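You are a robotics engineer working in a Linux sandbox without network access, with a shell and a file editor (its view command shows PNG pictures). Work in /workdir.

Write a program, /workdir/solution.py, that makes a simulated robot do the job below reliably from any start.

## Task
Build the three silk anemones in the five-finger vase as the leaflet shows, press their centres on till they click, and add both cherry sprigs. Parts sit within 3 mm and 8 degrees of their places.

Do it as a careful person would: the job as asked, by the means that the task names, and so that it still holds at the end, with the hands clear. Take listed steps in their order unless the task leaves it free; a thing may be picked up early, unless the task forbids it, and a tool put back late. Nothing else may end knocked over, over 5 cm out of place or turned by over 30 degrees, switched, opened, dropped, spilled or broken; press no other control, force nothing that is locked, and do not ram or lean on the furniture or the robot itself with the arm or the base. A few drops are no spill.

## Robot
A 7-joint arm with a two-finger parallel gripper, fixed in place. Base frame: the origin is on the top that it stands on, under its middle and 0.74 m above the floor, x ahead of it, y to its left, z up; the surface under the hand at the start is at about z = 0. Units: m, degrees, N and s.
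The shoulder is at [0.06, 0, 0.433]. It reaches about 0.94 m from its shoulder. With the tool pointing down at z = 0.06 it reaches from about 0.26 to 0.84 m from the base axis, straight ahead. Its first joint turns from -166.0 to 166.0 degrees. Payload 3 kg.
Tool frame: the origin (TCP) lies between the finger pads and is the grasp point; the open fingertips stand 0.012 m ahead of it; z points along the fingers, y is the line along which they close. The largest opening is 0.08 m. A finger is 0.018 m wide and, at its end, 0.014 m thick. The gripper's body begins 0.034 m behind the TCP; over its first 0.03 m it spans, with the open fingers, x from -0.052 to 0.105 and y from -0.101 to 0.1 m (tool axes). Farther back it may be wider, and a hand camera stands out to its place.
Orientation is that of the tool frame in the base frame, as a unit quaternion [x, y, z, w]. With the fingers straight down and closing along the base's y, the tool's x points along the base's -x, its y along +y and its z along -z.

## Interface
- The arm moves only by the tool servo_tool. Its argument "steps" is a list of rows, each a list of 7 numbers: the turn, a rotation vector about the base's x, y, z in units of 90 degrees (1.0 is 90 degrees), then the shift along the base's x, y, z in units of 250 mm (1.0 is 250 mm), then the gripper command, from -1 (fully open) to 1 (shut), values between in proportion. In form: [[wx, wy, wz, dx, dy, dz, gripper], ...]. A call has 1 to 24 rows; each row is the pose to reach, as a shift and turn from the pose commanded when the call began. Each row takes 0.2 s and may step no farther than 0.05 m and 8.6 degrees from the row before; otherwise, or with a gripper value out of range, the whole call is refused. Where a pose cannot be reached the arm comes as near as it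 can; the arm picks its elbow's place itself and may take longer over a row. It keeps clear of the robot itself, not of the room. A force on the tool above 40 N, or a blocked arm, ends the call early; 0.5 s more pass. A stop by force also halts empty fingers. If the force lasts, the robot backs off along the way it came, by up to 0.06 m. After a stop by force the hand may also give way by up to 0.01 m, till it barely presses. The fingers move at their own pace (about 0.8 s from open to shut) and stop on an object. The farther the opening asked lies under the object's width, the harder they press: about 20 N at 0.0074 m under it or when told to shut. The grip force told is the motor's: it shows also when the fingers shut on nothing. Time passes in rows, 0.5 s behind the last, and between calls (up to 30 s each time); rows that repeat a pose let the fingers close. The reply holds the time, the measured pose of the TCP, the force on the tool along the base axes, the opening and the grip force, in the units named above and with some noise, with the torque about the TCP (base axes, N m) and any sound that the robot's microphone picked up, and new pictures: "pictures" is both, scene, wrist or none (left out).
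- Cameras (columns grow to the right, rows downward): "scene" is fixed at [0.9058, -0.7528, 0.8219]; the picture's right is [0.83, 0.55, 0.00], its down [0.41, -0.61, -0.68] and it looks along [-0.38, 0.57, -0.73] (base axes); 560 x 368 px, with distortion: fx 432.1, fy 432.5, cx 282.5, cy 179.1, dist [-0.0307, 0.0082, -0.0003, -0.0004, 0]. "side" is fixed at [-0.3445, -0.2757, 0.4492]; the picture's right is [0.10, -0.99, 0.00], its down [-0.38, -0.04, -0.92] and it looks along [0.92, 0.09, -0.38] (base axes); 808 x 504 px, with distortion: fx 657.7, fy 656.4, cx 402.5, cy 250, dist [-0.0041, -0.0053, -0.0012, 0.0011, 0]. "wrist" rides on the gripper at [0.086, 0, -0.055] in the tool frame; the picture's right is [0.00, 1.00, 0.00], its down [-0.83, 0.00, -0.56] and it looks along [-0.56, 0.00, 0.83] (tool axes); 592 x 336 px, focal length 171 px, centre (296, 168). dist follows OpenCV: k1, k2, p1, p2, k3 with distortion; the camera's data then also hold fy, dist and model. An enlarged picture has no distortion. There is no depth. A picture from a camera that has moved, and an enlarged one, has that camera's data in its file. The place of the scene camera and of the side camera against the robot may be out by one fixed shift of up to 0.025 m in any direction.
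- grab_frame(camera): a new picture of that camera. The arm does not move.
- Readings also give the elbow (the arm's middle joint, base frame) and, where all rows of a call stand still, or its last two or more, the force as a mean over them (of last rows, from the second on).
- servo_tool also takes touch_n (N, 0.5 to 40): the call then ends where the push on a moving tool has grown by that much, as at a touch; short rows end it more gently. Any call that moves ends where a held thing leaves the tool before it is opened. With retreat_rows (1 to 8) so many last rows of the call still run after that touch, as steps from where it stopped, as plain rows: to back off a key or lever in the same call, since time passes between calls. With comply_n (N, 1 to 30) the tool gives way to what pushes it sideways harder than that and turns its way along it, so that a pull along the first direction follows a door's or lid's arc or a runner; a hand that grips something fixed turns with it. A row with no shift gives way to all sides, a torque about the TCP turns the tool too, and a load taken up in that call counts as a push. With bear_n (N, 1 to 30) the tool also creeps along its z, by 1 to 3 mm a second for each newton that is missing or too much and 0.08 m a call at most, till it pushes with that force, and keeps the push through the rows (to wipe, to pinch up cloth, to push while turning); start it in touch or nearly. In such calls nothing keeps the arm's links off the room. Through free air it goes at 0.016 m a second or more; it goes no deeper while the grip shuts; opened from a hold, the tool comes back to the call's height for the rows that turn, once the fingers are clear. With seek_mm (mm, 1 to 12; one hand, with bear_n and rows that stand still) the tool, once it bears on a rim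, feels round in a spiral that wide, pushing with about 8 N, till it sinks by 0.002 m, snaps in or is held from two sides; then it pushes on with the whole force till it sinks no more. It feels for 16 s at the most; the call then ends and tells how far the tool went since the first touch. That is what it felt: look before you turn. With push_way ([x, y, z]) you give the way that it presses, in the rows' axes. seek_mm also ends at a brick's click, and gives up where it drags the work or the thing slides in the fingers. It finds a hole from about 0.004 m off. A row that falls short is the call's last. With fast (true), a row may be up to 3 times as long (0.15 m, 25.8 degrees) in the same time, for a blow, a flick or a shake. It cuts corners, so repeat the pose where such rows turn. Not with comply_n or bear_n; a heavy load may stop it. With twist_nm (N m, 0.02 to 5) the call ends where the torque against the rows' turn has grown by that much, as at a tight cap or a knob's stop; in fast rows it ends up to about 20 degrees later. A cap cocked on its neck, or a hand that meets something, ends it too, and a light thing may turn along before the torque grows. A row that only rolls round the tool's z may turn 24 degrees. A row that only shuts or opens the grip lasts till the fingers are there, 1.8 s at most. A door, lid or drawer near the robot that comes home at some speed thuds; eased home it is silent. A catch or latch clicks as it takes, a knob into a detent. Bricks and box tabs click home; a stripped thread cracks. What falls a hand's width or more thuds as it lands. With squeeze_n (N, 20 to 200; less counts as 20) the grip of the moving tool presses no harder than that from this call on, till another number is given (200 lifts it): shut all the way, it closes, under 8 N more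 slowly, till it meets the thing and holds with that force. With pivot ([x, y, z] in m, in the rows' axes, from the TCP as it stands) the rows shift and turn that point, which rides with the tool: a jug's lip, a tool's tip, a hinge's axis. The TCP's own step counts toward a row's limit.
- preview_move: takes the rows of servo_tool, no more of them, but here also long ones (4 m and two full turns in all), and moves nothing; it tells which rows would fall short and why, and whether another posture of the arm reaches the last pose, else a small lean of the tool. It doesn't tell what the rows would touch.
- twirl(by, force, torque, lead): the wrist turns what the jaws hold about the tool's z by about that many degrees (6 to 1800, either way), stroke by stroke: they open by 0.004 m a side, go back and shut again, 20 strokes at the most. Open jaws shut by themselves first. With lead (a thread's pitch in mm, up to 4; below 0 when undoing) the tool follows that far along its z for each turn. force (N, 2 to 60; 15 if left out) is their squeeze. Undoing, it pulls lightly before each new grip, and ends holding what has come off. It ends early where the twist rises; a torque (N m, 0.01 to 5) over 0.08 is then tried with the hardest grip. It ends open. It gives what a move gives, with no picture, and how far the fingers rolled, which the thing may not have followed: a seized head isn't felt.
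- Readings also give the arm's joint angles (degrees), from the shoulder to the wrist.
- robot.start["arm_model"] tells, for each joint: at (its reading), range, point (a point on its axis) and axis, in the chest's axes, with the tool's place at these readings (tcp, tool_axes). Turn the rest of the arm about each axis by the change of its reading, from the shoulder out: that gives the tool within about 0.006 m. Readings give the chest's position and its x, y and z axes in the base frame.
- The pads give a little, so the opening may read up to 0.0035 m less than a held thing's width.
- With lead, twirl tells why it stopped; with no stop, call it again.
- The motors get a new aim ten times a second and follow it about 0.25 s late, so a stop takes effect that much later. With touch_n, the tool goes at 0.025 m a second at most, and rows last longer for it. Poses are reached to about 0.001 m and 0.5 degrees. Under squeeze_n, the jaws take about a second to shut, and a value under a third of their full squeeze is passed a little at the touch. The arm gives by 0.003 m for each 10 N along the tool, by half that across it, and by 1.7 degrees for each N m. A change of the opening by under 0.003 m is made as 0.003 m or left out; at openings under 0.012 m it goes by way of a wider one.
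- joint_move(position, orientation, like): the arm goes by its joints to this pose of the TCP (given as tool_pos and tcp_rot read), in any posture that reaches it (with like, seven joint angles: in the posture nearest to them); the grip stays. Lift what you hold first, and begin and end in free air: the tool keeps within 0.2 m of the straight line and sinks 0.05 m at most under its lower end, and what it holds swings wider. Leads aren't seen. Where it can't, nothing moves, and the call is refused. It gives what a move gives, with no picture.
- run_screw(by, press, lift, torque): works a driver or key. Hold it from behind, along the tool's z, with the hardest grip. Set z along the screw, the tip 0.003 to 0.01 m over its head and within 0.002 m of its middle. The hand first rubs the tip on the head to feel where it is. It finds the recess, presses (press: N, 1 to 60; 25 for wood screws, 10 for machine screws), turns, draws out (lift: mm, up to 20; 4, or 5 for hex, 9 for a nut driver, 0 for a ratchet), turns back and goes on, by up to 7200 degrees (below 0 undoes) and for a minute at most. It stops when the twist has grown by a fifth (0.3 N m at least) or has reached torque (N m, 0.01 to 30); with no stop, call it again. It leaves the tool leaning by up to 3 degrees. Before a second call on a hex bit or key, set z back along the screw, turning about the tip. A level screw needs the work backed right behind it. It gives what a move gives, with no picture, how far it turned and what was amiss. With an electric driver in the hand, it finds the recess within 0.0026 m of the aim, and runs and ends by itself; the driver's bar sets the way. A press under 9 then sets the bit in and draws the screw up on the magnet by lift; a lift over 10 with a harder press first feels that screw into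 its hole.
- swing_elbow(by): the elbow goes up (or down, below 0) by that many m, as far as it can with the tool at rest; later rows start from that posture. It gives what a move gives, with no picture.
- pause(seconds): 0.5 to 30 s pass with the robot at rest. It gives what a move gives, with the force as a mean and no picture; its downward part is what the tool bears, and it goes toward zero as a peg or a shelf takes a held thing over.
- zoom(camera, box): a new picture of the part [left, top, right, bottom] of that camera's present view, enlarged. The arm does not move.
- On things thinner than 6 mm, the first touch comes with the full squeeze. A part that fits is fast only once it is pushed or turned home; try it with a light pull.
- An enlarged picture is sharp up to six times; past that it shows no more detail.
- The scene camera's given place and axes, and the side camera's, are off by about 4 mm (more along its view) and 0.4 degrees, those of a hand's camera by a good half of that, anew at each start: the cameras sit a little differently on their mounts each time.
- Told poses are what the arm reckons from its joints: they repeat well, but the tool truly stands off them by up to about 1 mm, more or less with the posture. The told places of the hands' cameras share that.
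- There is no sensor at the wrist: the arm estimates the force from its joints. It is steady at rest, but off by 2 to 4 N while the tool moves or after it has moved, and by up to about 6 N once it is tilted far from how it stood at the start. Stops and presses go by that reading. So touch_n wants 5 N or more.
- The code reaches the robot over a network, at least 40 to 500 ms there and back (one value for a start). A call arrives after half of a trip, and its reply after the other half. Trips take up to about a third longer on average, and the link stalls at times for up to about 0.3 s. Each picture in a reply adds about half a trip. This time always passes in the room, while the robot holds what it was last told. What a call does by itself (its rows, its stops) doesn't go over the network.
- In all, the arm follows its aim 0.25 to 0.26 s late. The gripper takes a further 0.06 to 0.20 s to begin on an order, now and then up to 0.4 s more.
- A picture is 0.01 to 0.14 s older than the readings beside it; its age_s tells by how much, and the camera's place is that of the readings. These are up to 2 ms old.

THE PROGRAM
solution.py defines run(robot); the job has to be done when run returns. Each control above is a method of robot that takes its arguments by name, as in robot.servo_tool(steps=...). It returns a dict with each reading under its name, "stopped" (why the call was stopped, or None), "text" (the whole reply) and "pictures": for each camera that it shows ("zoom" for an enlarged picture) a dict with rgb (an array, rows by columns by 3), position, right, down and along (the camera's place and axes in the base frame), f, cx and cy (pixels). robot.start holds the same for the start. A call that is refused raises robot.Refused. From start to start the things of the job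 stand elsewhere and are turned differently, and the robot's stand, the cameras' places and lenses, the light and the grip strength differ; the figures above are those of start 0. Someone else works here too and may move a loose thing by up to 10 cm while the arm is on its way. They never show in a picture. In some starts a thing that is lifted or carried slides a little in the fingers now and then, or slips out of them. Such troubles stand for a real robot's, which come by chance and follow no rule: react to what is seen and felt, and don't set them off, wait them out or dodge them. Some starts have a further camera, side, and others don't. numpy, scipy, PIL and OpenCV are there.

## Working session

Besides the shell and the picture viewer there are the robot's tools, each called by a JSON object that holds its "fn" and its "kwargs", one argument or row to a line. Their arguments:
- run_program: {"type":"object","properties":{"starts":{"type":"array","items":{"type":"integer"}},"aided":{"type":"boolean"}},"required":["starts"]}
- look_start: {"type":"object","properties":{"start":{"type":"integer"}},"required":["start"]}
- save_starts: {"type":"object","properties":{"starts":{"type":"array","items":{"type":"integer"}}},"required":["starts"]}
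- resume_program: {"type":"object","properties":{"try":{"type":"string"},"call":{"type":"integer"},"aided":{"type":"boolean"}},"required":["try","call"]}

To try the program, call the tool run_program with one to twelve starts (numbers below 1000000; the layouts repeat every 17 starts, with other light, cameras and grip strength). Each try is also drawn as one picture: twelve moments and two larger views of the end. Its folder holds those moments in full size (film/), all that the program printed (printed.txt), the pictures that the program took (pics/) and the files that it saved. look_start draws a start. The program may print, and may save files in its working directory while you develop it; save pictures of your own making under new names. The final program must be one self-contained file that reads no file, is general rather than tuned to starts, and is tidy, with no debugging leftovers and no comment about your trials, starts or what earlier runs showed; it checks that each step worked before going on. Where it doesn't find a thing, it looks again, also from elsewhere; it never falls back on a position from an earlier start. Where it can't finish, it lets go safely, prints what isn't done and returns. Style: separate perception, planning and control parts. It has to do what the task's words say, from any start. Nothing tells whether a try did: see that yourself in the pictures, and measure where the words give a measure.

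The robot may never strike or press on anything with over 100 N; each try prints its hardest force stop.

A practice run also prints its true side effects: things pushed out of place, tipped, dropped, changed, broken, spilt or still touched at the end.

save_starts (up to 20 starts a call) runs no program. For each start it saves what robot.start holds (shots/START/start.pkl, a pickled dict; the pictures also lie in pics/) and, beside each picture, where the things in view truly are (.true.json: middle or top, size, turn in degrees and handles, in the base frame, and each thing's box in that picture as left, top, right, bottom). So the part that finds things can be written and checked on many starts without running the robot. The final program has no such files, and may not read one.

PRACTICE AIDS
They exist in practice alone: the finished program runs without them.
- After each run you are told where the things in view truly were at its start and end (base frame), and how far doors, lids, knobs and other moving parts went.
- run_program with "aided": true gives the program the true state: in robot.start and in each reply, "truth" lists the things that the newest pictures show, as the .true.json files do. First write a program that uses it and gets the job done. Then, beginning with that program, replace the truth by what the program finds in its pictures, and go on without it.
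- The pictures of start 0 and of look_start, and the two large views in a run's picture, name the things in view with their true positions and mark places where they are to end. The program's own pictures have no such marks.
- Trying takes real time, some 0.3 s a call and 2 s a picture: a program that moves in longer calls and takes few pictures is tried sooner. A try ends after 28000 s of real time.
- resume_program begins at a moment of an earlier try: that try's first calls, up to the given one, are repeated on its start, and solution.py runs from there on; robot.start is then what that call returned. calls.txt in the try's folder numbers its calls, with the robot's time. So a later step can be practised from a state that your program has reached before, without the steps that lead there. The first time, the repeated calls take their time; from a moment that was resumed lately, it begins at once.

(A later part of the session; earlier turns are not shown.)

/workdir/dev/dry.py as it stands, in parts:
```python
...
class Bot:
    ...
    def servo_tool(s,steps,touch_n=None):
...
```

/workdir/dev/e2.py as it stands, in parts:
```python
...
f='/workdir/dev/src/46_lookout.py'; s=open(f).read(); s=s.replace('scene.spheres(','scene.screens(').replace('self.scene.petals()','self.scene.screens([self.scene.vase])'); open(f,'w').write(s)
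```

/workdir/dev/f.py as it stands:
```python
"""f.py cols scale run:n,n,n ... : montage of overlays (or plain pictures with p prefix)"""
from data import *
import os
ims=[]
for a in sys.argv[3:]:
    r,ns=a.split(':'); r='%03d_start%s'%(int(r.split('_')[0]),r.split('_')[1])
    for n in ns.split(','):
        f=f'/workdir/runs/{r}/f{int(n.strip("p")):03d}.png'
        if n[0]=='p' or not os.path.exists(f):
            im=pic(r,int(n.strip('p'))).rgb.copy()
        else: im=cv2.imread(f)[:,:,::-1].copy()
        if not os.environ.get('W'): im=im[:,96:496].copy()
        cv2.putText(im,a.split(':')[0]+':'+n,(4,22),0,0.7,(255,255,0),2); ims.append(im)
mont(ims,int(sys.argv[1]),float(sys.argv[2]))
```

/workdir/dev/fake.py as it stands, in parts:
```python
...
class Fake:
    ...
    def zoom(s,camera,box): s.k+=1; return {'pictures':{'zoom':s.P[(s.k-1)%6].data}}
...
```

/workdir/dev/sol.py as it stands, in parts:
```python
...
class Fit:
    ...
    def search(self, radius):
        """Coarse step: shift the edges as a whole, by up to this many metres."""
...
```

{"fn": "run_program", "kwargs": {
  "starts": [183,184,191,192,193,194,195,196,197,198,199,200],
  "aided": true
}}

```text
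start 183: the program ran to its end; ended at 957 s after 695 calls; force stops 0; side effects: none; picture: runs/074_start183/film.png
truly, at the start (base frame, m): five-finger vase middle [0.36, -0.176, 0.04], turned 97.0 degrees; short flower stem middle [0.042, -0.283, 0.065], turned 14.0 degrees; calyx middle [0.361, -0.374, 0.005], turned -121.0 degrees; large petal ring middle [0.667, -0.127, 0.009], turned 27.0 degrees; small petal ring middle [0.502, -0.379, 0.008], turned 118.0 degrees; long flower stem middle [0.17, -0.252, 0.083], turned 14.0 degrees; calyx middle [0.174, -0.364, 0.005], turned 1.0 degrees; large petal ring middle [0.663, -0.351, 0.009], turned 67.0 degrees; small petal ring middle [0.863, -0.17, 0.008], turned -2.0 degrees; short flower stem middle [0.084, -0.273, 0.065], turned 14.0 degrees; calyx middle [0.11, -0.426, 0.005], turned -16.0 degrees; large petal ring middle [0.554, -0.275, 0.009], turned 66.0 degrees; small petal ring middle [0.77, -0.321, 0.008], turned -69.0 degrees; cherry blossom sprig middle [0.213, -0.241, 0.063], turned 14.0 degrees; cherry blossom sprig middle [0.127, -0.262, 0.063], turned 14.0 degrees; flower centre middle [0.192, -0.076, 0.01], turned 106.0 degrees
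truly, at the end (base frame, m): five-finger vase middle [0.36, -0.176, 0.04], turned 97.0 degrees; short flower stem middle [0.371, -0.268, 0.106], turned 133.0 degrees; calyx middle [0.347, -0.073, 0.142], turned -150.0 degrees; large petal ring middle [0.373, -0.283, 0.155], turned -14.0 degrees; small petal ring middle [0.372, -0.283, 0.158], turned 116.0 degrees; long flower stem middle [0.36, -0.176, 0.126], turned 35.0 degrees; calyx middle [0.36, -0.176, 0.182], turned -25.0 degrees; large petal ring middle [0.36, -0.177, 0.196], turned 68.0 degrees; small petal ring middle [0.36, -0.176, 0.199], turned 162.0 degrees; short flower stem middle [0.349, -0.084, 0.106], turned 117.0 degrees; calyx middle [0.372, -0.279, 0.142], turned 20.0 degrees; large petal ring middle [0.347, -0.069, 0.155], turned 116.0 degrees; small petal ring middle [0.347, -0.069, 0.158], turned 61.0 degrees; cherry blossom sprig middle [0.365, -0.222, 0.105], turned 37.0 degrees; cherry blossom sprig middle [0.355, -0.13, 0.105], turned 157.0 degrees; flower centre middle [0.347, -0.067, 0.165], turned -84.0 degrees
Done: three anemones and two sprigs stand in the vase.

start 184: the program ran to its end; ended at 916 s after 653 calls; force stops 0; side effects: none; picture: runs/074_start184/film.png
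truly, at the start (base frame, m): five-finger vase middle [0.393, -0.195, 0.04], turned -180.0 degrees; short flower stem middle [0.064, -0.153, 0.065], turned -6.0 degrees; calyx middle [-0.019, -0.188, 0.005], turned 17.0 degrees; large petal ring middle [0.403, -0.397, 0.009], turned -15.0 degrees; small petal ring middle [0.716, -0.273, 0.008], turned -37.0 degrees; long flower stem middle [0.195, -0.167, 0.083], turned -6.0 degrees; calyx middle [0.394, -0.096, 0.005], turned 112.0 degrees; large petal ring middle [0.831, -0.208, 0.009], turned 25.0 degrees; small petal ring middle [0.556, -0.246, 0.008], turned -12.0 degrees; short flower stem middle [0.108, -0.157, 0.065], turned -6.0 degrees; calyx middle [0.271, -0.408, 0.005], turned 153.0 degrees; large petal ring middle [0.559, -0.361, 0.009], turned 108.0 degrees; small petal ring middle [0.748, -0.403, 0.008], turned -32.0 degrees; cherry blossom sprig middle [0.239, -0.171, 0.063], turned -6.0 degrees; cherry blossom sprig middle [0.152, -0.162, 0.063], turned -6.0 degrees; flower centre middle [0.188, -0.034, 0.01], turned 127.0 degrees
truly, at the end (base frame, m): five-finger vase middle [0.393, -0.195, 0.04], turned -180.0 degrees; short flower stem middle [0.3, -0.195, 0.106], turned 90.0 degrees; calyx middle [0.393, -0.195, 0.182], turned 91.0 degrees; large petal ring middle [0.285, -0.195, 0.155], turned -22.0 degrees; small petal ring middle [0.284, -0.195, 0.158], turned -109.0 degrees; long flower stem middle [0.393, -0.195, 0.126], turned 1.0 degrees; calyx middle [0.497, -0.195, 0.142], turned 112.0 degrees; large petal ring middle [0.393, -0.195, 0.196], turned 144.0 degrees; small petal ring middle [0.393, -0.195, 0.199], turned -52.0 degrees; short flower stem middle [0.485, -0.195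, 0.106], turned -18.0 degrees; calyx middle [0.289, -0.195, 0.142], turned 175.0 degrees; large petal ring middle [0.5, -0.195, 0.156], turned 99.0 degrees; small petal ring middle [0.501, -0.195, 0.159], turned -2.0 degrees; cherry blossom sprig middle [0.439, -0.195, 0.105], turned 150.0 degrees; cherry blossom sprig middle [0.347, -0.195, 0.105], turned 87.0 degrees; flower centre middle [0.393, -0.195, 0.206], turned 28.0 degrees
Done: three anemones and two sprigs stand in the vase.

start 191: the program ran to its end; ended at 821 s after 647 calls; force stops 0; side effects: none; picture: runs/074_start191/film.png
truly, at the start (base frame, m): five-finger vase middle [0.524, 0.069, 0.04], turned -89.0 degrees; short flower stem middle [0.234, 0.014, 0.065], turned 0.0 degrees; calyx middle [0.334, 0.136, 0.005], turned -132.0 degrees; large petal ring middle [0.53, -0.134, 0.009], turned 62.0 degrees; small petal ring middle [0.797, 0.07, 0.008], turned -19.0 degrees; long flower stem middle [0.366, 0.014, 0.083], turned 0.0 degrees; calyx middle [0.401, -0.047, 0.005], turned 44.0 degrees; large petal ring middle [0.741, -0.072, 0.009], turned -73.0 degrees; small petal ring middle [0.635, -0.186, 0.008], turned -16.0 degrees; short flower stem middle [0.278, 0.014, 0.065], turned 0.0 degrees; calyx middle [0.242, -0.127, 0.005], turned 87.0 degrees; large petal ring middle [0.884, -0.168, 0.009], turned -155.0 degrees; small petal ring middle [0.866, 0.02, 0.008], turned -88.0 degrees; cherry blossom sprig middle [0.41, 0.014, 0.063], turned 0.0 degrees; cherry blossom sprig middle [0.322, 0.014, 0.063], turned 0.0 degrees; flower centre middle [0.391, -0.098, 0.01], turned 17.0 degrees
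truly, at the end (base frame, m): five-finger vase middle [0.524, 0.069, 0.04], turned -89.0 degrees; short flower stem middle [0.522, 0.162, 0.106], turned -37.0 degrees; calyx middle [0.525, -0.034, 0.142], turned 170.0 degrees; large petal ring middle [0.525, -0.039, 0.155], turned 50.0 degrees; small petal ring middle [0.526, -0.039, 0.158], turned -57.0 degrees; long flower stem middle [0.523, 0.069, 0.126], turned -8.0 degrees; calyx middle [0.524, 0.069, 0.182], turned -17.0 degrees; large petal ring middle [0.524, 0.07, 0.196], turned -63.0 degrees; small petal ring middle [0.524, 0.069, 0.199], turned -27.0 degrees; short flower stem middle [0.525, -0.023, 0.106], turned 6.0 degrees; calyx middle [0.522, 0.173, 0.142], turned 120.0 degrees; large petal ring middle [0.522, 0.177, 0.155], turned -93.0 degrees; small petal ring middle [0.522, 0.178, 0.158], turned -34.0 degrees; cherry blossom sprig middle [0.524, 0.023, 0.106], turned -75.0 degrees; cherry blossom sprig middle [0.523, 0.116, 0.105], turned 60.0 degrees; flower centre middle [0.525, -0.04, 0.165], turned -13.0 degrees
Done: three anemones and two sprigs stand in the vase.

start 192: the program ran to its end; ended at 1032 s after 733 calls; force stops 0; side effects: none; picture: runs/074_start192/film.png
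truly, at the start (base frame, m): five-finger vase middle [0.572, 0.391, 0.04], turned -49.0 degrees; short flower stem middle [0.181, 0.083, 0.065], turned 30.0 degrees; calyx middle [0.318, 0.044, 0.005], turned 102.0 degrees; large petal ring middle [0.689, 0.421, 0.009], turned -98.0 degrees; small petal ring middle [0.686, 0.247, 0.008], turned -158.0 degrees; long flower stem middle [0.296, 0.148, 0.083], turned 30.0 degrees; calyx middle [0.441, 0.047, 0.005], turned -94.0 degrees; large petal ring middle [0.579, 0.54, 0.009], turned -59.0 degrees; small petal ring middle [0.338, 0.278, 0.008], turned 43.0 degrees; short flower stem middle [0.22, 0.104, 0.065], turned 30.0 degrees; calyx middle [0.299, 0.334, 0.005], turned -136.0 degrees; large petal ring middle [0.61, 0.2, 0.009], turned 40.0 degrees; small petal ring middle [0.782, 0.344, 0.008], turned 53.0 degrees; cherry blossom sprig middle [0.335, 0.169, 0.063], turned 30.0 degrees; cherry blossom sprig middle [0.258, 0.126, 0.063], turned 30.0 degrees; flower centre middle [0.327, -0.091, 0.01], turned -104.0 degrees
truly, at the end (base frame, m): five-finger vase middle [0.572, 0.391, 0.04], turned -49.0 degrees; short flower stem middle [0.511, 0.46, 0.106], turned -22.0 degrees; calyx middle [0.572, 0.391, 0.182], turned 142.0 degrees; large petal ring middle [0.643, 0.31, 0.156], turned -110.0 degrees; small petal ring middle [0.643, 0.309, 0.158], turned -128.0 degrees; long flower stem middle [0.572, 0.39, 0.126], turned 8.0 degrees; calyx middle [0.503, 0.469, 0.142], turned -40.0 degrees; large petal ring middle [0.572, 0.39, 0.196], turned -79.0 degrees; small petal ring middle [0.572, 0.39, 0.199], turned 34.0 degrees; short flower stem middle [0.633, 0.321, 0.106], turned 89.0 degrees; calyx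 middle [0.641, 0.313, 0.142], turned -176.0 degrees; large petal ring middle [0.501, 0.472, 0.155], turned 103.0 degrees; small petal ring middle [0.773, 0.409, 0.008], turned 101.0 degrees; cherry blossom sprig middle [0.603, 0.356, 0.105], turned 11.0 degrees; cherry blossom sprig middle [0.542, 0.425, 0.105], turned 101.0 degrees; flower centre middle [0.327, -0.091, 0.01], turned -104.0 degrees
Not done: the blue small ring for tube 5: the blue small ring is out of the hand's reach.
Not done: the centre for tube 5: the part under it is lacking.

start 193: the program ran to its end; ended at 928 s after 649 calls; force stops 0; side effects: fl red outer on the floor; picture: runs/074_start193/film.png
truly, at the start (base frame, m): five-finger vase middle [0.36, -0.308, 0.04], turned -93.0 degrees; short flower stem middle [-0.067, -0.206, 0.065], turned 7.0 degrees; calyx middle [0.306, -0.057, 0.005], turned -26.0 degrees; large petal ring middle [0.62, -0.384, 0.009], turned 157.0 degrees; small petal ring middle [0.702, -0.188, 0.008], turned 69.0 degrees; long flower stem middle [0.064, -0.189, 0.083], turned 7.0 degrees; calyx middle [-0.16, -0.267, 0.005], turned -148.0 degrees; large petal ring middle [0.557, -0.27, 0.009], turned -47.0 degrees; small petal ring middle [0.202, -0.333, 0.008], turned -43.0 degrees; short flower stem middle [-0.023, -0.2, 0.065], turned 7.0 degrees; calyx middle [0.129, -0.357, 0.005], turned 97.0 degrees; large petal ring middle [0.196, -0.216, 0.009], turned -28.0 degrees; small petal ring middle [0.759, -0.309, 0.008], turned -6.0 degrees; cherry blossom sprig middle [0.108, -0.183, 0.063], turned 7.0 degrees; cherry blossom sprig middle [0.021, -0.194, 0.063], turned 7.0 degrees; flower centre middle [0.186, -0.085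, 0.01], turned 162.0 degrees
truly, at the end (base frame, m): five-finger vase middle [0.36, -0.308, 0.04], turned -93.0 degrees; short flower stem middle [0.355, -0.401, 0.106], turned 87.0 degrees; calyx middle [0.36, -0.309, 0.182], turned -74.0 degrees; large petal ring middle [0.519, -0.517, -0.731], turned -114.0 degrees; small petal ring middle [0.702, -0.188, 0.008], turned 69.0 degrees; long flower stem middle [0.36, -0.308, 0.126], turned 59.0 degrees; calyx middle [0.366, -0.205, 0.142], turned -91.0 degrees; large petal ring middle [0.36, -0.309, 0.196], turned -98.0 degrees; small petal ring middle [0.36, -0.309, 0.199], turned -52.0 degrees; short flower stem middle [0.365, -0.216, 0.106], turned 97.0 degrees; calyx middle [0.354, -0.412, 0.142], turned 86.0 degrees; large petal ring middle [0.366, -0.201, 0.156], turned -131.0 degrees; small petal ring middle [0.367, -0.201, 0.158], turned 22.0 degrees; cherry blossom sprig middle [0.362, -0.262, 0.105], turned 147.0 degrees; cherry blossom sprig middle [0.357, -0.354, 0.105], turned 28.0 degrees; flower centre middle [0.186, -0.085, 0.01], turned 162.0 degrees
Not done: the red large ring for tube 1: it isn't to be seen.
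Not done: the red small ring for tube 1: the part under it is lacking.
Not done: the centre for tube 1: the part under it is lacking.

start 194: the program ran to its end; ended at 722 s after 612 calls; force stops 0; side effects: none; picture: runs/074_start194/film.png
truly, at the start (base frame, m): five-finger vase middle [0.379, -0.204, 0.04], turned 11.0 degrees; short flower stem middle [0.028, -0.207, 0.065], turned 5.0 degrees; calyx middle [0.217, -0.377, 0.005], turned 62.0 degrees; large petal ring middle [0.55, -0.301, 0.009], turned 158.0 degrees; small petal ring middle [0.43, -0.317, 0.008], turned -92.0 degrees; long flower stem middle [0.159, -0.195, 0.083], turned 5.0 degrees; calyx middle [0.532, -0.215, 0.005], turned 90.0 degrees; large petal ring middle [0.819, -0.333, 0.009], turned 98.0 degrees; small petal ring middle [0.709, -0.339, 0.008], turned -122.0 degrees; short flower stem middle [0.071, -0.203, 0.065], turned 5.0 degrees; calyx middle [0.228, -0.303, 0.005], turned -101.0 degrees; large petal ring middle [0.456, -0.09, 0.009], turned -132.0 degrees; small petal ring middle [0.673, -0.132, 0.008], turned 64.0 degrees; cherry blossom sprig middle [0.203, -0.191, 0.063], turned 5.0 degrees; cherry blossom sprig middle [0.115, -0.199, 0.063], turned 5.0 degrees; flower centre middle [0.234, -0.064, 0.01], turned 138.0 degrees
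truly, at the end (base frame, m): five-finger vase middle [0.379, -0.204, 0.04], turned 11.0 degrees; short flower stem middle [0.288, -0.221, 0.106], turned 122.0 degrees; calyx middle [0.481, -0.185, 0.142], turned 82.0 degrees; large petal ring middle [0.273, -0.225, 0.155], turned 167.0 degrees; small petal ring middle [0.273, -0.224, 0.159], turned -59.0 degrees; long flower stem middle [0.379, -0.204, 0.126], turned 16.0 degrees; calyx middle [0.277, -0.223, 0.142], turned 54.0 degrees; large petal ring middle [0.379, -0.204, 0.196], turned -72.0 degrees; small petal ring middle [0.379, -0.204, 0.199], turned -122.0 degrees; short flower stem middle [0.47, -0.187, 0.106], turned 101.0 degrees; calyx middle [0.379, -0.204, 0.182], turned -112.0 degrees; large petal ring middle [0.485, -0.184, 0.155], turned -120.0 degrees; small petal ring middle [0.486, -0.183, 0.158], turned 58.0 degrees; cherry blossom sprig middle [0.424, -0.195, 0.105], turned 131.0 degrees; cherry blossom sprig middle [0.333, -0.213, 0.105], turned -50.0 degrees; flower centre middle [0.379, -0.204, 0.206], turned 108.0 degrees
Done: three anemones and two sprigs stand in the vase.

start 195: the program ran to its end; ended at 853 s after 626 calls; force stops 0; side effects: none; picture: runs/074_start195/film.png
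truly, at the start (base frame, m): five-finger vase middle [0.46, -0.08, 0.04], turned 13.0 degrees; short flower stem middle [0.186, 0.076, 0.065], turned -10.0 degrees; calyx middle [0.308, -0.212, 0.005], turned -22.0 degrees; large petal ring middle [0.696, -0.239, 0.009], turned -39.0 degrees; small petal ring middle [0.648, -0.141, 0.008], turned -94.0 degrees; long flower stem middle [0.316, 0.053, 0.083], turned -10.0 degrees; calyx middle [0.102, -0.146, 0.005], turned -22.0 degrees; large petal ring middle [0.644, -0.022, 0.009], turned 116.0 degrees; small petal ring middle [0.59, -0.227, 0.008], turned -52.0 degrees; short flower stem middle [0.23, 0.068, 0.065], turned -10.0 degrees; calyx middle [0.185, -0.189, 0.005], turned 167.0 degrees; large petal ring middle [0.456, -0.24, 0.009], turned 122.0 degrees; small petal ring middle [0.794, -0.255, 0.008], turned -44.0 degrees; cherry blossom sprig middle [0.359, 0.045, 0.063], turned -10.0 degrees; cherry blossom sprig middle [0.273, 0.061, 0.063], turned -10.0 degrees; flower centre middle [0.375, -0.174, 0.01], turned -166.0 degrees
truly, at the end (base frame, m): five-finger vase middle [0.46, -0.08, 0.04], turned 13.0 degrees; short flower stem middle [0.55, -0.059, 0.106], turned -85.0 degrees; calyx middle [0.36, -0.105, 0.142], turned 15.0 degrees; large petal ring middle [0.356, -0.105, 0.155], turned -41.0 degrees; small petal ring middle [0.355, -0.106, 0.158], turned -116.0 degrees; long flower stem middle [0.46, -0.081, 0.126], turned -52.0 degrees; calyx middle [0.46, -0.08, 0.182], turned 48.0 degrees; large petal ring middle [0.46, -0.081, 0.196], turned 85.0 degrees; small petal ring middle [0.46, -0.08, 0.199], turned -1.0 degrees; short flower stem middle [0.37, -0.102, 0.106], turned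 -39.0 degrees; calyx middle [0.561, -0.056, 0.142], turned -149.0 degrees; large petal ring middle [0.565, -0.055, 0.156], turned 115.0 degrees; small petal ring middle [0.565, -0.055, 0.158], turned -14.0 degrees; cherry blossom sprig middle [0.415, -0.091, 0.105], turned -47.0 degrees; cherry blossom sprig middle [0.505, -0.069, 0.105], turned -47.0 degrees; flower centre middle [0.567, -0.055, 0.165], turned -102.0 degrees
Done: three anemones and two sprigs stand in the vase.

start 196: the program ran to its end; ended at 785 s after 652 calls; force stops 0; side effects: none; picture: runs/074_start196/film.png
truly, at the start (base frame, m): five-finger vase middle [0.439, -0.241, 0.04], turned -9.0 degrees; short flower stem middle [0.092, -0.161, 0.065], turned -1.0 degrees; calyx middle [0.285, -0.36, 0.005], turned 35.0 degrees; large petal ring middle [0.672, -0.285, 0.009], turned 131.0 degrees; small petal ring middle [0.796, -0.104, 0.008], turned 151.0 degrees; long flower stem middle [0.224, -0.163, 0.083], turned -1.0 degrees; calyx middle [0.284, -0.303, 0.005], turned 5.0 degrees; large petal ring middle [0.79, -0.262, 0.009], turned -111.0 degrees; small petal ring middle [0.576, -0.402, 0.008], turned -72.0 degrees; short flower stem middle [0.136, -0.161, 0.065], turned -1.0 degrees; calyx middle [0.339, -0.116, 0.005], turned 26.0 degrees; large petal ring middle [0.393, -0.367, 0.009], turned -87.0 degrees; small petal ring middle [0.423, -0.075, 0.008], turned -43.0 degrees; cherry blossom sprig middle [0.268, -0.164, 0.063], turned -1.0 degrees; cherry blossom sprig middle [0.18, -0.162, 0.063], turned -1.0 degrees; flower centre middle [0.233, -0.03, 0.01], turned -40.0 degrees
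truly, at the end (base frame, m): five-finger vase middle [0.5, -0.252, 0.04], turned -9.0 degrees; short flower stem middle [0.591, -0.266, 0.106], turned 28.0 degrees; calyx middle [0.602, -0.268, 0.142], turned 72.0 degrees; large petal ring middle [0.606, -0.268, 0.155], turned 99.0 degrees; small petal ring middle [0.607, -0.268, 0.158], turned 87.0 degrees; long flower stem middle [0.5, -0.252, 0.126], turned 9.0 degrees; calyx middle [0.397, -0.236, 0.142], turned 73.0 degrees; large petal ring middle [0.5, -0.252, 0.196], turned -81.0 degrees; small petal ring middle [0.5, -0.252, 0.199], turned -52.0 degrees; short flower stem middle [0.408, -0.238, 0.106], turned -8.0 degrees; calyx middle [0.499, -0.252, 0.182], turned 17.0 degrees; large petal ring middle [0.392, -0.235, 0.155], turned -6.0 degrees; small petal ring middle [0.392, -0.235, 0.158], turned -36.0 degrees; cherry blossom sprig middle [0.545, -0.259, 0.105], turned -9.0 degrees; cherry blossom sprig middle [0.454, -0.245, 0.105], turned -98.0 degrees; flower centre middle [0.5, -0.252, 0.206], turned -41.0 degrees
Done: three anemones and two sprigs stand in the vase.

start 197: the program ran to its end; ended at 960 s after 667 calls; force stops 0; side effects: none; picture: runs/074_start197/film.png
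truly, at the start (base frame, m): five-finger vase middle [0.484, -0.325, 0.04], turned -4.0 degrees; short flower stem middle [0.076, -0.246, 0.065], turned 12.0 degrees; calyx middle [0.338, -0.371, 0.005], turned -2.0 degrees; large petal ring middle [0.658, -0.273, 0.009], turned -142.0 degrees; small petal ring middle [0.677, -0.129, 0.008], turned -82.0 degrees; long flower stem middle [0.205, -0.219, 0.083], turned 12.0 degrees; calyx middle [0.036, -0.309, 0.005], turned 66.0 degrees; large petal ring middle [0.782, -0.306, 0.009], turned 91.0 degrees; small petal ring middle [0.872, -0.162, 0.008], turned 174.0 degrees; short flower stem middle [0.119, -0.237, 0.065], turned 12.0 degrees; calyx middle [0.239, -0.344, 0.005], turned 27.0 degrees; large petal ring middle [0.539, -0.142, 0.009], turned 56.0 degrees; small petal ring middle [0.695, -0.375, 0.008], turned 29.0 degrees; cherry blossom sprig middle [0.248, -0.21, 0.063], turned 12.0 degrees; cherry blossom sprig middle [0.162, -0.228, 0.063], turned 12.0 degrees; flower centre middle [0.444, -0.248, 0.01], turned -46.0 degrees
truly, at the end (base frame, m): five-finger vase middle [0.484, -0.325, 0.04], turned -4.0 degrees; short flower stem middle [0.577, -0.332, 0.106], turned 57.0 degrees; calyx middle [0.484, -0.325, 0.182], turned 61.0 degrees; large petal ring middle [0.593, -0.333, 0.155], turned -139.0 degrees; small petal ring middle [0.593, -0.332, 0.158], turned -125.0 degrees; long flower stem middle [0.484, -0.325, 0.126], turned 17.0 degrees; calyx middle [0.381, -0.318, 0.142], turned 78.0 degrees; large petal ring middle [0.484, -0.325, 0.196], turned 81.0 degrees; small petal ring middle [0.484, -0.325, 0.199], turned -76.0 degrees; short flower stem middle [0.392, -0.319, 0.106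], turned 103.0 degrees; calyx middle [0.589, -0.333, 0.142], turned 59.0 degrees; large petal ring middle [0.377, -0.318, 0.156], turned 50.0 degrees; small petal ring middle [0.377, -0.317, 0.158], turned 30.0 degrees; cherry blossom sprig middle [0.53, -0.328, 0.106], turned 26.0 degrees; cherry blossom sprig middle [0.439, -0.322, 0.106], turned -81.0 degrees; flower centre middle [0.484, -0.325, 0.206], turned -25.0 degrees
Done: three anemones and two sprigs stand in the vase.

start 198: the program ran to its end; ended at 826 s after 655 calls; force stops 0; side effects: none; picture: runs/074_start198/film.png
truly, at the start (base frame, m): five-finger vase middle [0.374, -0.292, 0.04], turned 168.0 degrees; short flower stem middle [0.153, -0.191, 0.065], turned 0.0 degrees; calyx middle [0.095, -0.279, 0.005], turned -75.0 degrees; large petal ring middle [0.753, -0.262, 0.009], turned 31.0 degrees; small petal ring middle [0.776, -0.405, 0.008], turned -158.0 degrees; long flower stem middle [0.285, -0.192, 0.083], turned 0.0 degrees; calyx middle [0.205, -0.257, 0.005], turned -62.0 degrees; large petal ring middle [0.641, -0.284, 0.009], turned 137.0 degrees; small petal ring middle [0.514, -0.404, 0.008], turned 149.0 degrees; short flower stem middle [0.197, -0.192, 0.065], turned 0.0 degrees; calyx middle [0.169, -0.386, 0.005], turned -54.0 degrees; large petal ring middle [0.52, -0.098, 0.009], turned 62.0 degrees; small petal ring middle [0.624, -0.191, 0.008], turned -138.0 degrees; cherry blossom sprig middle [0.329, -0.192, 0.063], turned 0.0 degrees; cherry blossom sprig middle [0.241, -0.192, 0.063], turned 0.0 degrees; flower centre middle [0.149, -0.269, 0.01], turned 140.0 degrees
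truly, at the end (base frame, m): five-finger vase middle [0.374, -0.292, 0.04], turned 168.0 degrees; short flower stem middle [0.284, -0.273, 0.106], turned 1.0 degrees; calyx middle [0.273, -0.271, 0.142], turned -107.0 degrees; large petal ring middle [0.479, -0.315, 0.155], turned 19.0 degrees; small petal ring middle [0.48, -0.315, 0.159], turned -116.0 degrees; long flower stem middle [0.374, -0.292, 0.126], turned -24.0 degrees; calyx middle [0.374, -0.292, 0.182], turned 26.0 degrees; large petal ring middle [0.374, -0.292, 0.196], turned 65.0 degrees; small petal ring middle [0.374, -0.293, 0.199], turned 147.0 degrees; short flower stem middle [0.464, -0.312, 0.106], turned -35.0 degrees; calyx middle [0.476, -0.314, 0.142], turned -38.0 degrees; large petal ring middle [0.27, -0.269, 0.156], turned -138.0 degrees; small petal ring middle [0.268, -0.27, 0.158], turned 42.0 degrees; cherry blossom sprig middle [0.419, -0.302, 0.105], turned 110.0 degrees; cherry blossom sprig middle [0.329, -0.283, 0.105], turned 54.0 degrees; flower centre middle [0.267, -0.269, 0.165], turned -128.0 degrees
Done: three anemones and two sprigs stand in the vase.

start 199: the program ran to its end; ended at 987 s after 655 calls; force stops 0; side effects: none; picture: runs/074_start199/film.png
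truly, at the start (base frame, m): five-finger vase middle [0.394, -0.004, 0.04], turned -79.0 degrees; short flower stem middle [0.066, -0.169, 0.065], turned -6.0 degrees; calyx middle [0.233, -0.265, 0.005], turned 31.0 degrees; large petal ring middle [0.76, -0.308, 0.009], turned -168.0 degrees; small petal ring middle [0.532, -0.364, 0.008], turned -27.0 degrees; long flower stem middle [0.197, -0.183, 0.083], turned -6.0 degrees; calyx middle [0.3, -0.049, 0.005], turned 120.0 degrees; large petal ring middle [0.605, -0.223, 0.009], turned -90.0 degrees; small petal ring middle [0.859, -0.165, 0.008], turned 72.0 degrees; short flower stem middle [0.11, -0.174, 0.065], turned -6.0 degrees; calyx middle [0.428, -0.216, 0.005], turned 77.0 degrees; large petal ring middle [0.702, -0.198, 0.009], turned 120.0 degrees; small petal ring middle [0.607, -0.298, 0.008], turned -11.0 degrees; cherry blossom sprig middle [0.241, -0.187, 0.063], turned -6.0 degrees; cherry blossom sprig middle [0.153, -0.178, 0.063], turned -6.0 degrees; flower centre middle [0.343, -0.338, 0.01], turned -145.0 degrees
truly, at the end (base frame, m): five-finger vase middle [0.394, -0.004, 0.04], turned -79.0 degrees; short flower stem middle [0.411, -0.095, 0.106], turned 95.0 degrees; calyx middle [0.413, -0.106, 0.142], turned 49.0 degrees; large petal ring middle [0.414, -0.11, 0.155], turned 164.0 degrees; small petal ring middle [0.414, -0.11, 0.158], turned -24.0 degrees; long flower stem middle [0.394, -0.004, 0.126], turned 44.0 degrees; calyx middle [0.393, -0.004, 0.182], turned -177.0 degrees; large petal ring middle [0.394, -0.004, 0.196], turned -90.0 degrees; small petal ring middle [0.393, -0.004, 0.199], turned -66.0 degrees; short flower stem middle [0.376, 0.087, 0.106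], turned 11.0 degrees; calyx middle [0.374, 0.099, 0.142], turned 100.0 degrees; large petal ring middle [0.373, 0.102, 0.155], turned -179.0 degrees; small petal ring middle [0.373, 0.103, 0.158], turned 75.0 degrees; cherry blossom sprig middle [0.402, -0.05, 0.105], turned -19.0 degrees; cherry blossom sprig middle [0.385, 0.042, 0.105], turned 131.0 degrees; flower centre middle [0.415, -0.112, 0.165], turned -144.0 degrees
Done: three anemones and two sprigs stand in the vase.

start 200: the program ran to its end; ended at 814 s after 677 calls; force stops 0; side effects: none; picture: runs/074_start200/film.png
truly, at the start (base frame, m): five-finger vase middle [0.36, -0.176, 0.04], turned 97.0 degrees; short flower stem middle [0.042, -0.283, 0.065], turned 14.0 degrees; calyx middle [0.361, -0.374, 0.005], turned -121.0 degrees; large petal ring middle [0.667, -0.127, 0.009], turned 27.0 degrees; small petal ring middle [0.502, -0.379, 0.008], turned 118.0 degrees; long flower stem middle [0.17, -0.252, 0.083], turned 14.0 degrees; calyx middle [0.174, -0.364, 0.005], turned 1.0 degrees; large petal ring middle [0.663, -0.351, 0.009], turned 67.0 degrees; small petal ring middle [0.863, -0.17, 0.008], turned -2.0 degrees; short flower stem middle [0.084, -0.273, 0.065], turned 14.0 degrees; calyx middle [0.11, -0.426, 0.005], turned -16.0 degrees; large petal ring middle [0.554, -0.275, 0.009], turned 66.0 degrees; small petal ring middle [0.77, -0.321, 0.008], turned -69.0 degrees; cherry blossom sprig middle [0.213, -0.241, 0.063], turned 14.0 degrees; cherry blossom sprig middle [0.127, -0.262, 0.063], turned 14.0 degrees; flower centre middle [0.192, -0.076, 0.01], turned 106.0 degrees
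truly, at the end (base frame, m): five-finger vase middle [0.36, -0.176, 0.04], turned 97.0 degrees; short flower stem middle [0.371, -0.268, 0.106], turned 108.0 degrees; calyx middle [0.36, -0.176, 0.182], turned -173.0 degrees; large petal ring middle [0.373, -0.283, 0.156], turned -12.0 degrees; small petal ring middle [0.373, -0.284, 0.158], turned 108.0 degrees; long flower stem middle [0.36, -0.176, 0.126], turned 12.0 degrees; calyx middle [0.372, -0.279, 0.142], turned 20.0 degrees; large petal ring middle [0.36, -0.176, 0.196], turned 64.0 degrees; small petal ring middle [0.36, -0.176, 0.199], turned -164.0 degrees; short flower stem middle [0.349, -0.084, 0.106], turned 128.0 degrees; calyx middle [0.347, -0.073, 0.142], turned 41.0 degrees; large petal ring middle [0.347, -0.069, 0.155], turned 49.0 degrees; small petal ring middle [0.347, -0.068, 0.158], turned 52.0 degrees; cherry blossom sprig middle [0.365, -0.222, 0.105], turned 12.0 degrees; cherry blossom sprig middle [0.354, -0.13, 0.105], turned 127.0 degrees; flower centre middle [0.347, -0.066, 0.165], turned 28.0 degrees
Done: three anemones and two sprigs stand in the vase.
```

```bash
cd /workdir; python3 dev/rep.py 74 | cut -c1-700 | grep -v "^  low" | grep -v "elbow swung.*;$" ; sed -n '/def rep/,$p' dev/rep.py | head -5
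```

```text
074_start183  
  2 long stem green: [36] set_down centre; [53] find dark centre [ 0.52 -0.15 0.01]; [61] FALLEN centre (array([ 524.36, -150.6 , 10.15]), array([0., 0., 1.]));
  4 calyx green: [209] pick Missing the calyx isn't where it should be; [209] find green calyx [ 0.36 -0.37 0.01]; [218] FALLEN calyx (array([ 428.59, -409.57, 5. ]), array([0., 0., 1.]));
074_start184  
  4 short stem green: [111] slid 5.5 w 4.7 held [72.86 0.17 80.45] [-0.67 -0. -0.74];
  2 calyx green: [201] pick Missing the calyx isn't where it should be; [201] find green calyx [-0.02 -0.19 0.01]; [209] FALLEN calyx (array([ -88.38, -213.17, 5. ]), array([0., 0., 1.]));
074_start191  
074_start192  
  2 long stem green: [36] set_down red large ring; [50] find red large ring [0.48 0.27 0.01]; [58] FALLEN large ring (array([480.99, 274.7 , 9. ]), array([0., 0., 1.]));
  4 small ring blue: [431] ~ stopped: the held thing left the tool F [-1.2 0. -1.8]; [432] check_hold Missing the blue small ring isn't where it should be; [432] find blue small ring [0.78 0.39 0.16]; [443] FALLEN small ring (array([774.07, 408.13, 8. ]), array([-0., -0., -1.])); [443] shift Missing the blue small ring is out of the hand's reach; [443] find blue small ring [0.77 0.41 0.01]; [453] FALLEN small ring (array([773.96, 408.25, 8. ]), array([-0., -0., -1.])); [453] shift Missing the blue small ring is out of the hand's reach; [453] find blue small ring [0.77 0.41 0.01]; [463] FALLEN small ring (array([773.96, 408.37, 8. ]), array([-0., -0., -1.])); [463] shift Missing the blue smal
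074_start193  
  0 short stem green: [84] slid 4.3 w 4.4 held [56.47 0.98 93.83] [-0.53 -0. -0.85];
  0 calyx green: [150] pick Missing the calyx isn't where it should be; [150] find green calyx [ 0.13 -0.36 0.01]; [158] FALLEN calyx (array([ 183.01, -424.54, 5. ]), array([0., 0., 1.]));
  0 large ring red: [289] sees_home false; [290] ~ heard: thud, thud, thud F [ 0.3 1.3 -1.5]; [290] release Missing the red large ring isn't where it should be; [294] sees_home false; [294] find red large ring [ 0.35 -0.41 0.15]; [298] look_again !!; [312] look_again !!; [325] find red large ring None; [325] look_again !!; [337] look_again !!; [350] take Lost it isn't to be seen; [350] GAVE UP it isn't to be seen;
  3 sprig pink: [633] slid 4.2 w 17.5 held [75.82 -0.85 85.68] [-0.66 0.01 -0.75];
074_start194  
  4 short stem green: [116] slid 4.5 w 4.6 held [72.02 0.24 81.37] [-0.66 0. -0.75];
  0 large ring red: [250] slid 5.7 w 56.4 held [-6.97 -3. 17.37] [ 0.3 0.08 -0.95];
  3 sprig pink: [599] slid 6.3 w 16.7 held [90.44 -0.63 68.9 ] [-0.79 0.01 -0.61];
074_start195  
  0 short stem green: [76] slid 5.7 w 4.8 held [73.37 -0.85 80.97] [-0.67 0. -0.74];
  4 short stem green: [112] slid 6.0 w 4.8 held [86.27 -0.24 66.19] [-0.79 -0. -0.61];
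  3 sprig pink: [618] sees_home false; [619] release Missing the sprig isn't where it should be;
074_start196  
  : [22] locate_vase false;
074_start197  
074_start198  
  2 long stem green: [40] slid 23.4 w 4.1 held [ 21.31 5.59 161.59] [-0.12 -0.04 -0.99];
  0 short stem green: [77] slid 4.7 w 4.6 held [56.96 -0.07 93.36] [-0.53 -0. -0.85];
  4 short stem green: [109] slid 4.6 w 4.8 held [57.15 0.08 93.26] [-0.53 -0. -0.85];
  0 small ring red: [327] ~ stopped in row 6: the held thing left the tool F [ 0.3 1. -1. ]; [328] check_hold Missing the red small ring isn't where it should be; [328] find red small ring [ 0.77 -0.4 0.04]; [336] FALLEN small ring (array([ 771.77, -397.74, 8. ]), array([0., 0., 1.]));
  2 centre dark: [532] pick Missing the centre isn't where it should be; [532] find dark centre [ 0.31 -0.4 0.01]; [543] FALLEN centre (array([ 402.74, -381.64, 10.15]), array([0., 0., 1.]));
074_start199  
  0 short stem green: [85] slid 5.7 w 4.8 held [85.89 0.29 66.46] [-0.79 -0. -0.61];
  4 short stem green: [126] slid 5.8 w 4.8 held [73.6 0.56 80.56] [-0.67 -0. -0.74];
  0 centre dark: [489] posture off [ 18. 0. -41. 153. 22. 38. -32.] [-48. 0. 47. -0. -0. -0. -0.];
074_start200  
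  2 long stem green: [37] set_down centre; [55] find dark centre [ 0.49 -0.17 0.01]; [63] FALLEN centre (array([ 489.18, -167.16, 10.15]), array([0., 0., 1.]));
  3 sprig pink: [635] posture off [-96. -1. 20. 172. -8. 18. -8.] [ 34. 0. -35. -0. -1. 0. 0.];
```

```bash
cd /workdir; awk -v a=255 -v b=292 -F'[][]' '$2>=a && $2<=b' runs/074_start193/log.txt | cut -c1-220; sed -n 278,292p runs/074_start193/calls.txt; echo; awk -v a=412 -v b=433 -F'[][]' '$2>=a && $2<=b' runs/074_start192/log.txt | cut -c1-220
```

```text
[255]   fit fit_part<still_held [60] sup 0.63 vis 0.90 [-0.46  0.27 -0.12] [-0.08 -0.54  0.  ]
[258]   fit sits_home<sees_home [61] sup 0.87 vis 0.54 [-0.22 -0.09 -0.03] [-0.3  -0.03  0.  ]
[258] do_step 0 large ring red cpu 46
[258] pick red large ring [ 619.39 -384.38    0.  ] pitch -0 cost 0.05 q [ -35.   56.    1.   90.   -1.   34. -164.]
[261]   fit fit_part<fit_at [62] sup 0.93 vis 1.00 [ 0.8   0.05 -0.  ] [0. 0. 0.]
[264]   fit fit_part<fit_at [63] sup 0.95 vis 1.00 [-0.2  -0.09 -0.05] [0. 0. 0.]
[267] pick -> w 58.5 held [ 0.25 -0.1  17.25] [ 0. -0. -1.]
[279]   fit fit_part<fit_held [64] sup 0.80 vis 1.00 [ 0.86  1.11 -0.06] [-1.93 -0.49  0.  ]
[279] measure_held -> 2.9 w 58.5 held [ 0.97  1.59 17.18] [ 0.01 -0.04 -1.  ]
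[280]   fit <genexpr><fit_pin [65] sup 0.50 vis 1.28 [ 0.1  -0.15  0.03] [0.08 0.09 0.  ]
[280]   fit <genexpr><fit_pin [65] sup 0.50 vis 1.28 [ 0.02 -0.23  0.03] [0.06 0.14 0.  ]
[284]   fit fit_part<still_held [66] sup 0.86 vis 1.00 [-0.01 -0.26  0.05] [-0.18 -0.06  0.  ]
[286]   fit fit_part<still_held [67] sup 0.74 vis 1.00 [-0.14 -0.36 -0.04] [-0.15  0.22  0.  ]
[289]   fit sits_home<sees_home [68] sup 0.15 vis 0.62 [-0.45 -0.01  2.8 ] [ 0.27 -0.13  0.  ]
[289] !! sees_home false
[290]    ~ heard: thud, thud, thud F [ 0.3  1.3 -1.5]
[290] !! release Missing the red large ring isn't where it should be
278 399.8 s joint_move
279 400.0 s zoom
280 400.4 s zoom
281 401.6 s servo_tool
282 403.6 s servo_tool
283 404.8 s servo_tool
284 405.0 s zoom
285 407.2 s servo_tool
286 407.4 s zoom
287 409.6 s servo_tool
288 411.2 s servo_tool
289 411.5 s zoom
290 413.6 s servo_tool
291 415.4 s joint_move
292 415.7 s zoom

[413]   fit fit_part<still_held [86] sup 0.95 vis 1.00 [ 0.11 -0.58 -0.12] [ 0.5  -0.11  0.  ]
[416]   fit sits_home<sees_home [87] sup 0.96 vis 0.68 [ 0.31 -0.52  0.77] [0.08 0.06 0.  ]
[416] do_step 4 small ring blue cpu 63
[416] pick blue small ring [782.8  344.96   0.  ] pitch -40 cost 2.23 q [13. 78. 10. 53. 41. 46. 76.]
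[420]   fit fit_part<fit_at [88] sup 0.98 vis 1.00 [ 0.05 -1.31  0.04] [0. 0. 0.]
[423]   fit fit_part<fit_at [89] sup 0.98 vis 1.00 [-0.19 -0.21  0.06] [0. 0. 0.]
[426] pick -> w 42.8 held [-14.27  -0.58  17.4 ] [ 0.64  0.   -0.77]
[431]    ~ stopped: the held thing left the tool; the commanded pose is now the measured one F [-1.2  0.  -1.8]
[432] !! check_hold Missing the blue small ring isn't where it should be
[432] find !! blue small ring [0.78 0.39 0.16]
```

```bash
cd /workdir/dev; python3 f.py 3 0.75 74_193:p64,p65,p66,p67,p68,p69
```

```text
(no output)
```

View /workdir/dev/m.png

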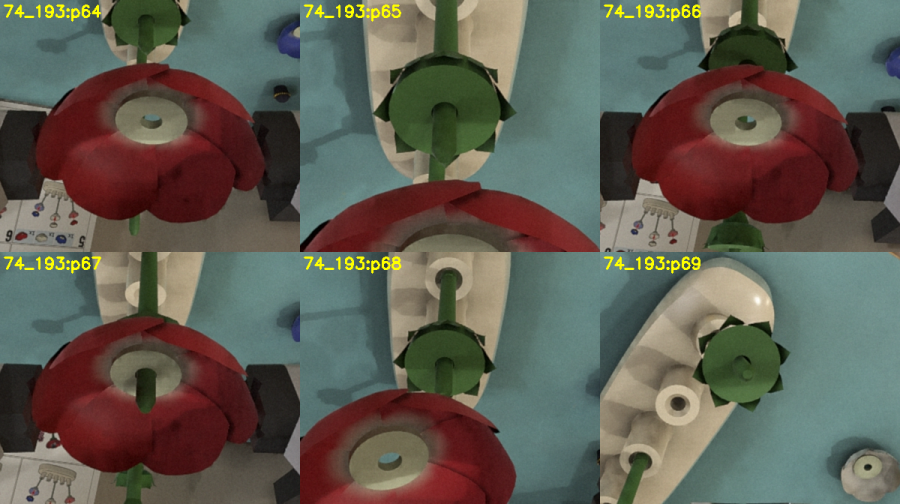

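```bash
cd /workdir; cat > dev/cling.py <<'E'
import glob,re,sys
n=0
for d in sorted(glob.glob('/workdir/runs/0[4-9]*_start*')):
    try: L=open(d+'/log.txt').read().split('\n')
    except: continue
    step=None
    for i,l in enumerate(L):
        if ' do_step ' in l and '->' not in l: step=l; n+=('ring' in l)
        if step and 'ring' in step and 'sees_home false' in l:
            prev=[x for x in L[max(0,i-2):i] if 'sits_home' in x]
            if prev and re.search(r'\[\d+\] sup',prev[-1]):
                w=[x for x in L[:i] if 'measure_held ->' in x or 'slid' in x][-1]
                print(d[-12:],' '.join(step.split()[2:6]),re.search(r'\[\d+\] sup ....',prev[-1]).group(0),'|',re.search('w .*',w).group(0),'|',' / '.join(x[:44] for x in L[i+1:i+5] if '!!' in x or 'heard' in x))
print(n)
E
python3 dev/cling.py | cut -c1-260; grep -n "RING = " -A3 dev/src/15_things.py
```

```text
/047_start85 2 small ring white [98] sup 0.59 | w 44.2 held [-3.97 -0.15 20.71] [ 0.18  0.   -0.98] | [336] !! release Missing the white small rin
/047_start94 2 small ring white [198] sup 0.14 | w 40.6 held [-1.74 -5.49 14.67] [-0.09  0.38 -0.92] | [633] !! release Missing the white small rin / [637] !! sees_home false
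/053_start97 2 small ring white [133] sup 0.25 | w 44.0 held [-8.98 -0.79 18.12] [ 0.5   0.02 -0.86] | [428] !! release Missing the white small rin
056_start118 2 large ring white [78] sup 0.23 | w 58.0 held [-0.82  0.45 17.31] [ 0.03 -0.02 -1.  ] | [366] !! release false / [366] !! place Trouble the white large ring  / [366] set_down !! white large ring
068_start160 4 large ring blue [69] sup 0.31 | w 58.3 held [ 0.84  0.71 17.09] [ 0.   -0.01 -1.  ] | [307] !! release false / [307] !! place Trouble the blue large ring d / [307] set_down !! blue large ring / [320] find !! blue large ring [ 0.58 -0.27  
068_start165 2 small ring white [97] sup 0.58 | w 44.9 held [-6.9   0.18 20.54] [ 0.34 -0.   -0.94] | [462] !! release Missing the white small rin
073_start182 2 small ring white [106] sup 0.07 | w 43.9 held [-2.37 -0.84 20.62] [-0.    0.04 -1.  ] | [531] !! release false / [531] !! place Trouble the white small ring  / [531] set_down !! white small ring / [547] find !! white small ring [ 0.54 -0.18 
073_start187 2 small ring white [96] sup 0.11 | w 44.5 held [ 3.41 -0.72 20.1 ] [-0.17  0.02 -0.99] | [452] !! release Missing the white small rin
074_start193 0 large ring red [68] sup 0.15 | w 58.5 held [ 0.97  1.59 17.18] [ 0.01 -0.04 -1.  ] | [290]    ~ heard: thud, thud, thud F [ 0.3   / [290] !! release Missing the red large ring  / [294] !! sees_home false
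741
63:LARGE_RING = Kind("large ring", ((0, 0.013), (0.006, 0.022), (0.013, 0.028), (0.018, 0.03)),
64-                  hold=0.005, waist=0.015, widths=(0.045, 0.064), pitches=(-60, 14), rise=0.0036, play=0.0004)
65:SMALL_RING = Kind("small ring", ((0, 0.012), (0.006, 0.018), (0.012, 0.0215), (0.016, 0.0225)),
66-                  hold=0.007, waist=0.013, widths=(0.033, 0.049), pitches=(-60, 12), rise=0.0036, play=0.0003)
67-CENTRE = Kind("centre", ((0, 0.0084), (0.0135, 0.0085), (0.0165, 0.0074), (0.018, 0.0062), (0.019, 0.0046),
68-                         (0.0203, 0.0024)),
```

```bash
cd /workdir; cat > solution.py <<'E'
import numpy as np, cv2
def run(robot):
    n=[0]
    def shot(tag):
        r=robot.zoom(camera="wrist",box=[176,150,416,286]); im=np.array(r["pictures"]["zoom"]["rgb"])
        cv2.putText(im,tag,(4,20),0,0.7,(255,255,0),2); cv2.imwrite(f"x{n[0]}.png",im[:,:,::-1]); n[0]+=1
        t=[x for x in r.get("truth",[]) if "large" in str(x)[:80]]
    def op(ws):
        r=robot.servo_tool(steps=[[0]*6+[1-2*w/0.08] for w in ws]); print(r["grip_width"],r["contact_force"],r["tool_pos"],r["text"][:60].replace("\n"," "))
    shot("held")
    op([0.0628,0.0628]); shot("62.8")
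    op([0.0672,0.0672]); shot("67")
    op([0.0716,0.076,0.076]); shot("76")
    op([0.08,0.08]); shot("80")
    robot.pause(seconds=2); shot("pause")
E
```

```text
(no output)
```

{"fn": "resume_program", "kwargs": {
  "try": "074_start193",
  "call": 286
}}

```text
start 193: the program ran to its end; ended at 419 s after 11 calls; force stops 0; side effects: none; picture: runs/075_start193/film.png
truly, at the start (base frame, m): five-finger vase middle [0.36, -0.308, 0.04], turned -93.0 degrees; short flower stem middle [-0.067, -0.206, 0.065], turned 7.0 degrees; calyx middle [0.306, -0.057, 0.005], turned -26.0 degrees; large petal ring middle [0.62, -0.384, 0.009], turned 157.0 degrees; small petal ring middle [0.702, -0.188, 0.008], turned 69.0 degrees; long flower stem middle [0.064, -0.189, 0.083], turned 7.0 degrees; calyx middle [-0.16, -0.267, 0.005], turned -148.0 degrees; large petal ring middle [0.557, -0.27, 0.009], turned -47.0 degrees; small petal ring middle [0.202, -0.333, 0.008], turned -43.0 degrees; short flower stem middle [-0.023, -0.2, 0.065], turned 7.0 degrees; calyx middle [0.129, -0.357, 0.005], turned 97.0 degrees; large petal ring middle [0.196, -0.216, 0.009], turned -28.0 degrees; small petal ring middle [0.759, -0.309, 0.008], turned -6.0 degrees; cherry blossom sprig middle [0.108, -0.183, 0.063], turned 7.0 degrees; cherry blossom sprig middle [0.021, -0.194, 0.063], turned 7.0 degrees; flower centre middle [0.186, -0.085, 0.01], turned 162.0 degrees
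truly, at the end (base frame, m): five-finger vase middle [0.36, -0.308, 0.04], turned -93.0 degrees; short flower stem middle [0.354, -0.401, 0.106], turned 86.0 degrees; calyx middle [0.36, -0.309, 0.182], turned -74.0 degrees; large petal ring middle [0.353, -0.416, 0.155], turned 119.0 degrees; small petal ring middle [0.702, -0.188, 0.008], turned 69.0 degrees; long flower stem middle [0.36, -0.308, 0.126], turned 59.0 degrees; calyx middle [0.366, -0.205, 0.142], turned -91.0 degrees; large petal ring middle [0.557, -0.27, 0.009], turned -47.0 degrees; small petal ring middle [0.202, -0.333, 0.008], turned -43.0 degrees; short flower stem middle [0.365, -0.216, 0.106], turned 98.0 degrees; calyx middle [0.353, -0.412, 0.142], turned 87.0 degrees; large petal ring middle [0.196, -0.216, 0.009], turned -28.0 degrees; small petal ring middle [0.759, -0.309, 0.008], turned -6.0 degrees; cherry blossom sprig middle [0.108, -0.183, 0.063], turned 7.0 degrees; cherry blossom sprig middle [0.021, -0.195, 0.063], turned 7.0 degrees; flower centre middle [0.186, -0.085, 0.01], turned 162.0 degrees
0.0624 [0.3, 0.7, -0.1] [0.3528, -0.4163, 0.1637] clock: 409.4 tool_pos: [0.3528, -0.4163, 0.1637] tcp_rot: [-
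0.0673 [0.3, 0.8, 0.0] [0.3528, -0.4163, 0.1636] clock: 411.2 tool_pos: [0.3528, -0.4163, 0.1636] tcp_rot: [-
0.0763 [0.1, 0.7, -0.1] [0.3536, -0.4161, 0.1635] clock: 413.1 tool_pos: [0.3536, -0.4161, 0.1635] tcp_rot: [-
0.0801 [0.1, 0.6, -0.2] [0.3536, -0.4161, 0.1634] clock: 414.7 tool_pos: [0.3536, -0.4161, 0.1634] tcp_rot: [-
```

```bash
cd /workdir; cat > dev/xm.py <<'E'
import sys,glob,cv2,numpy as np
d=glob.glob(f'/workdir/runs/{int(sys.argv[1]):03d}_*')[0]
fs=sorted(glob.glob(d+'/x*.png'),key=lambda f:int(f.split('/x')[-1][:-4])); ims=[cv2.resize(cv2.imread(f),None,fx=.6,fy=.6,interpolation=cv2.INTER_AREA) for f in fs]
while len(ims)%3: ims.append(ims[0]*0)
cv2.imwrite('/workdir/dev/m.png',np.vstack([np.hstack(ims[i:i+3]) for i in range(0,len(ims),3)]))
E
python3 dev/xm.py 75
```

```text
(no output)
```

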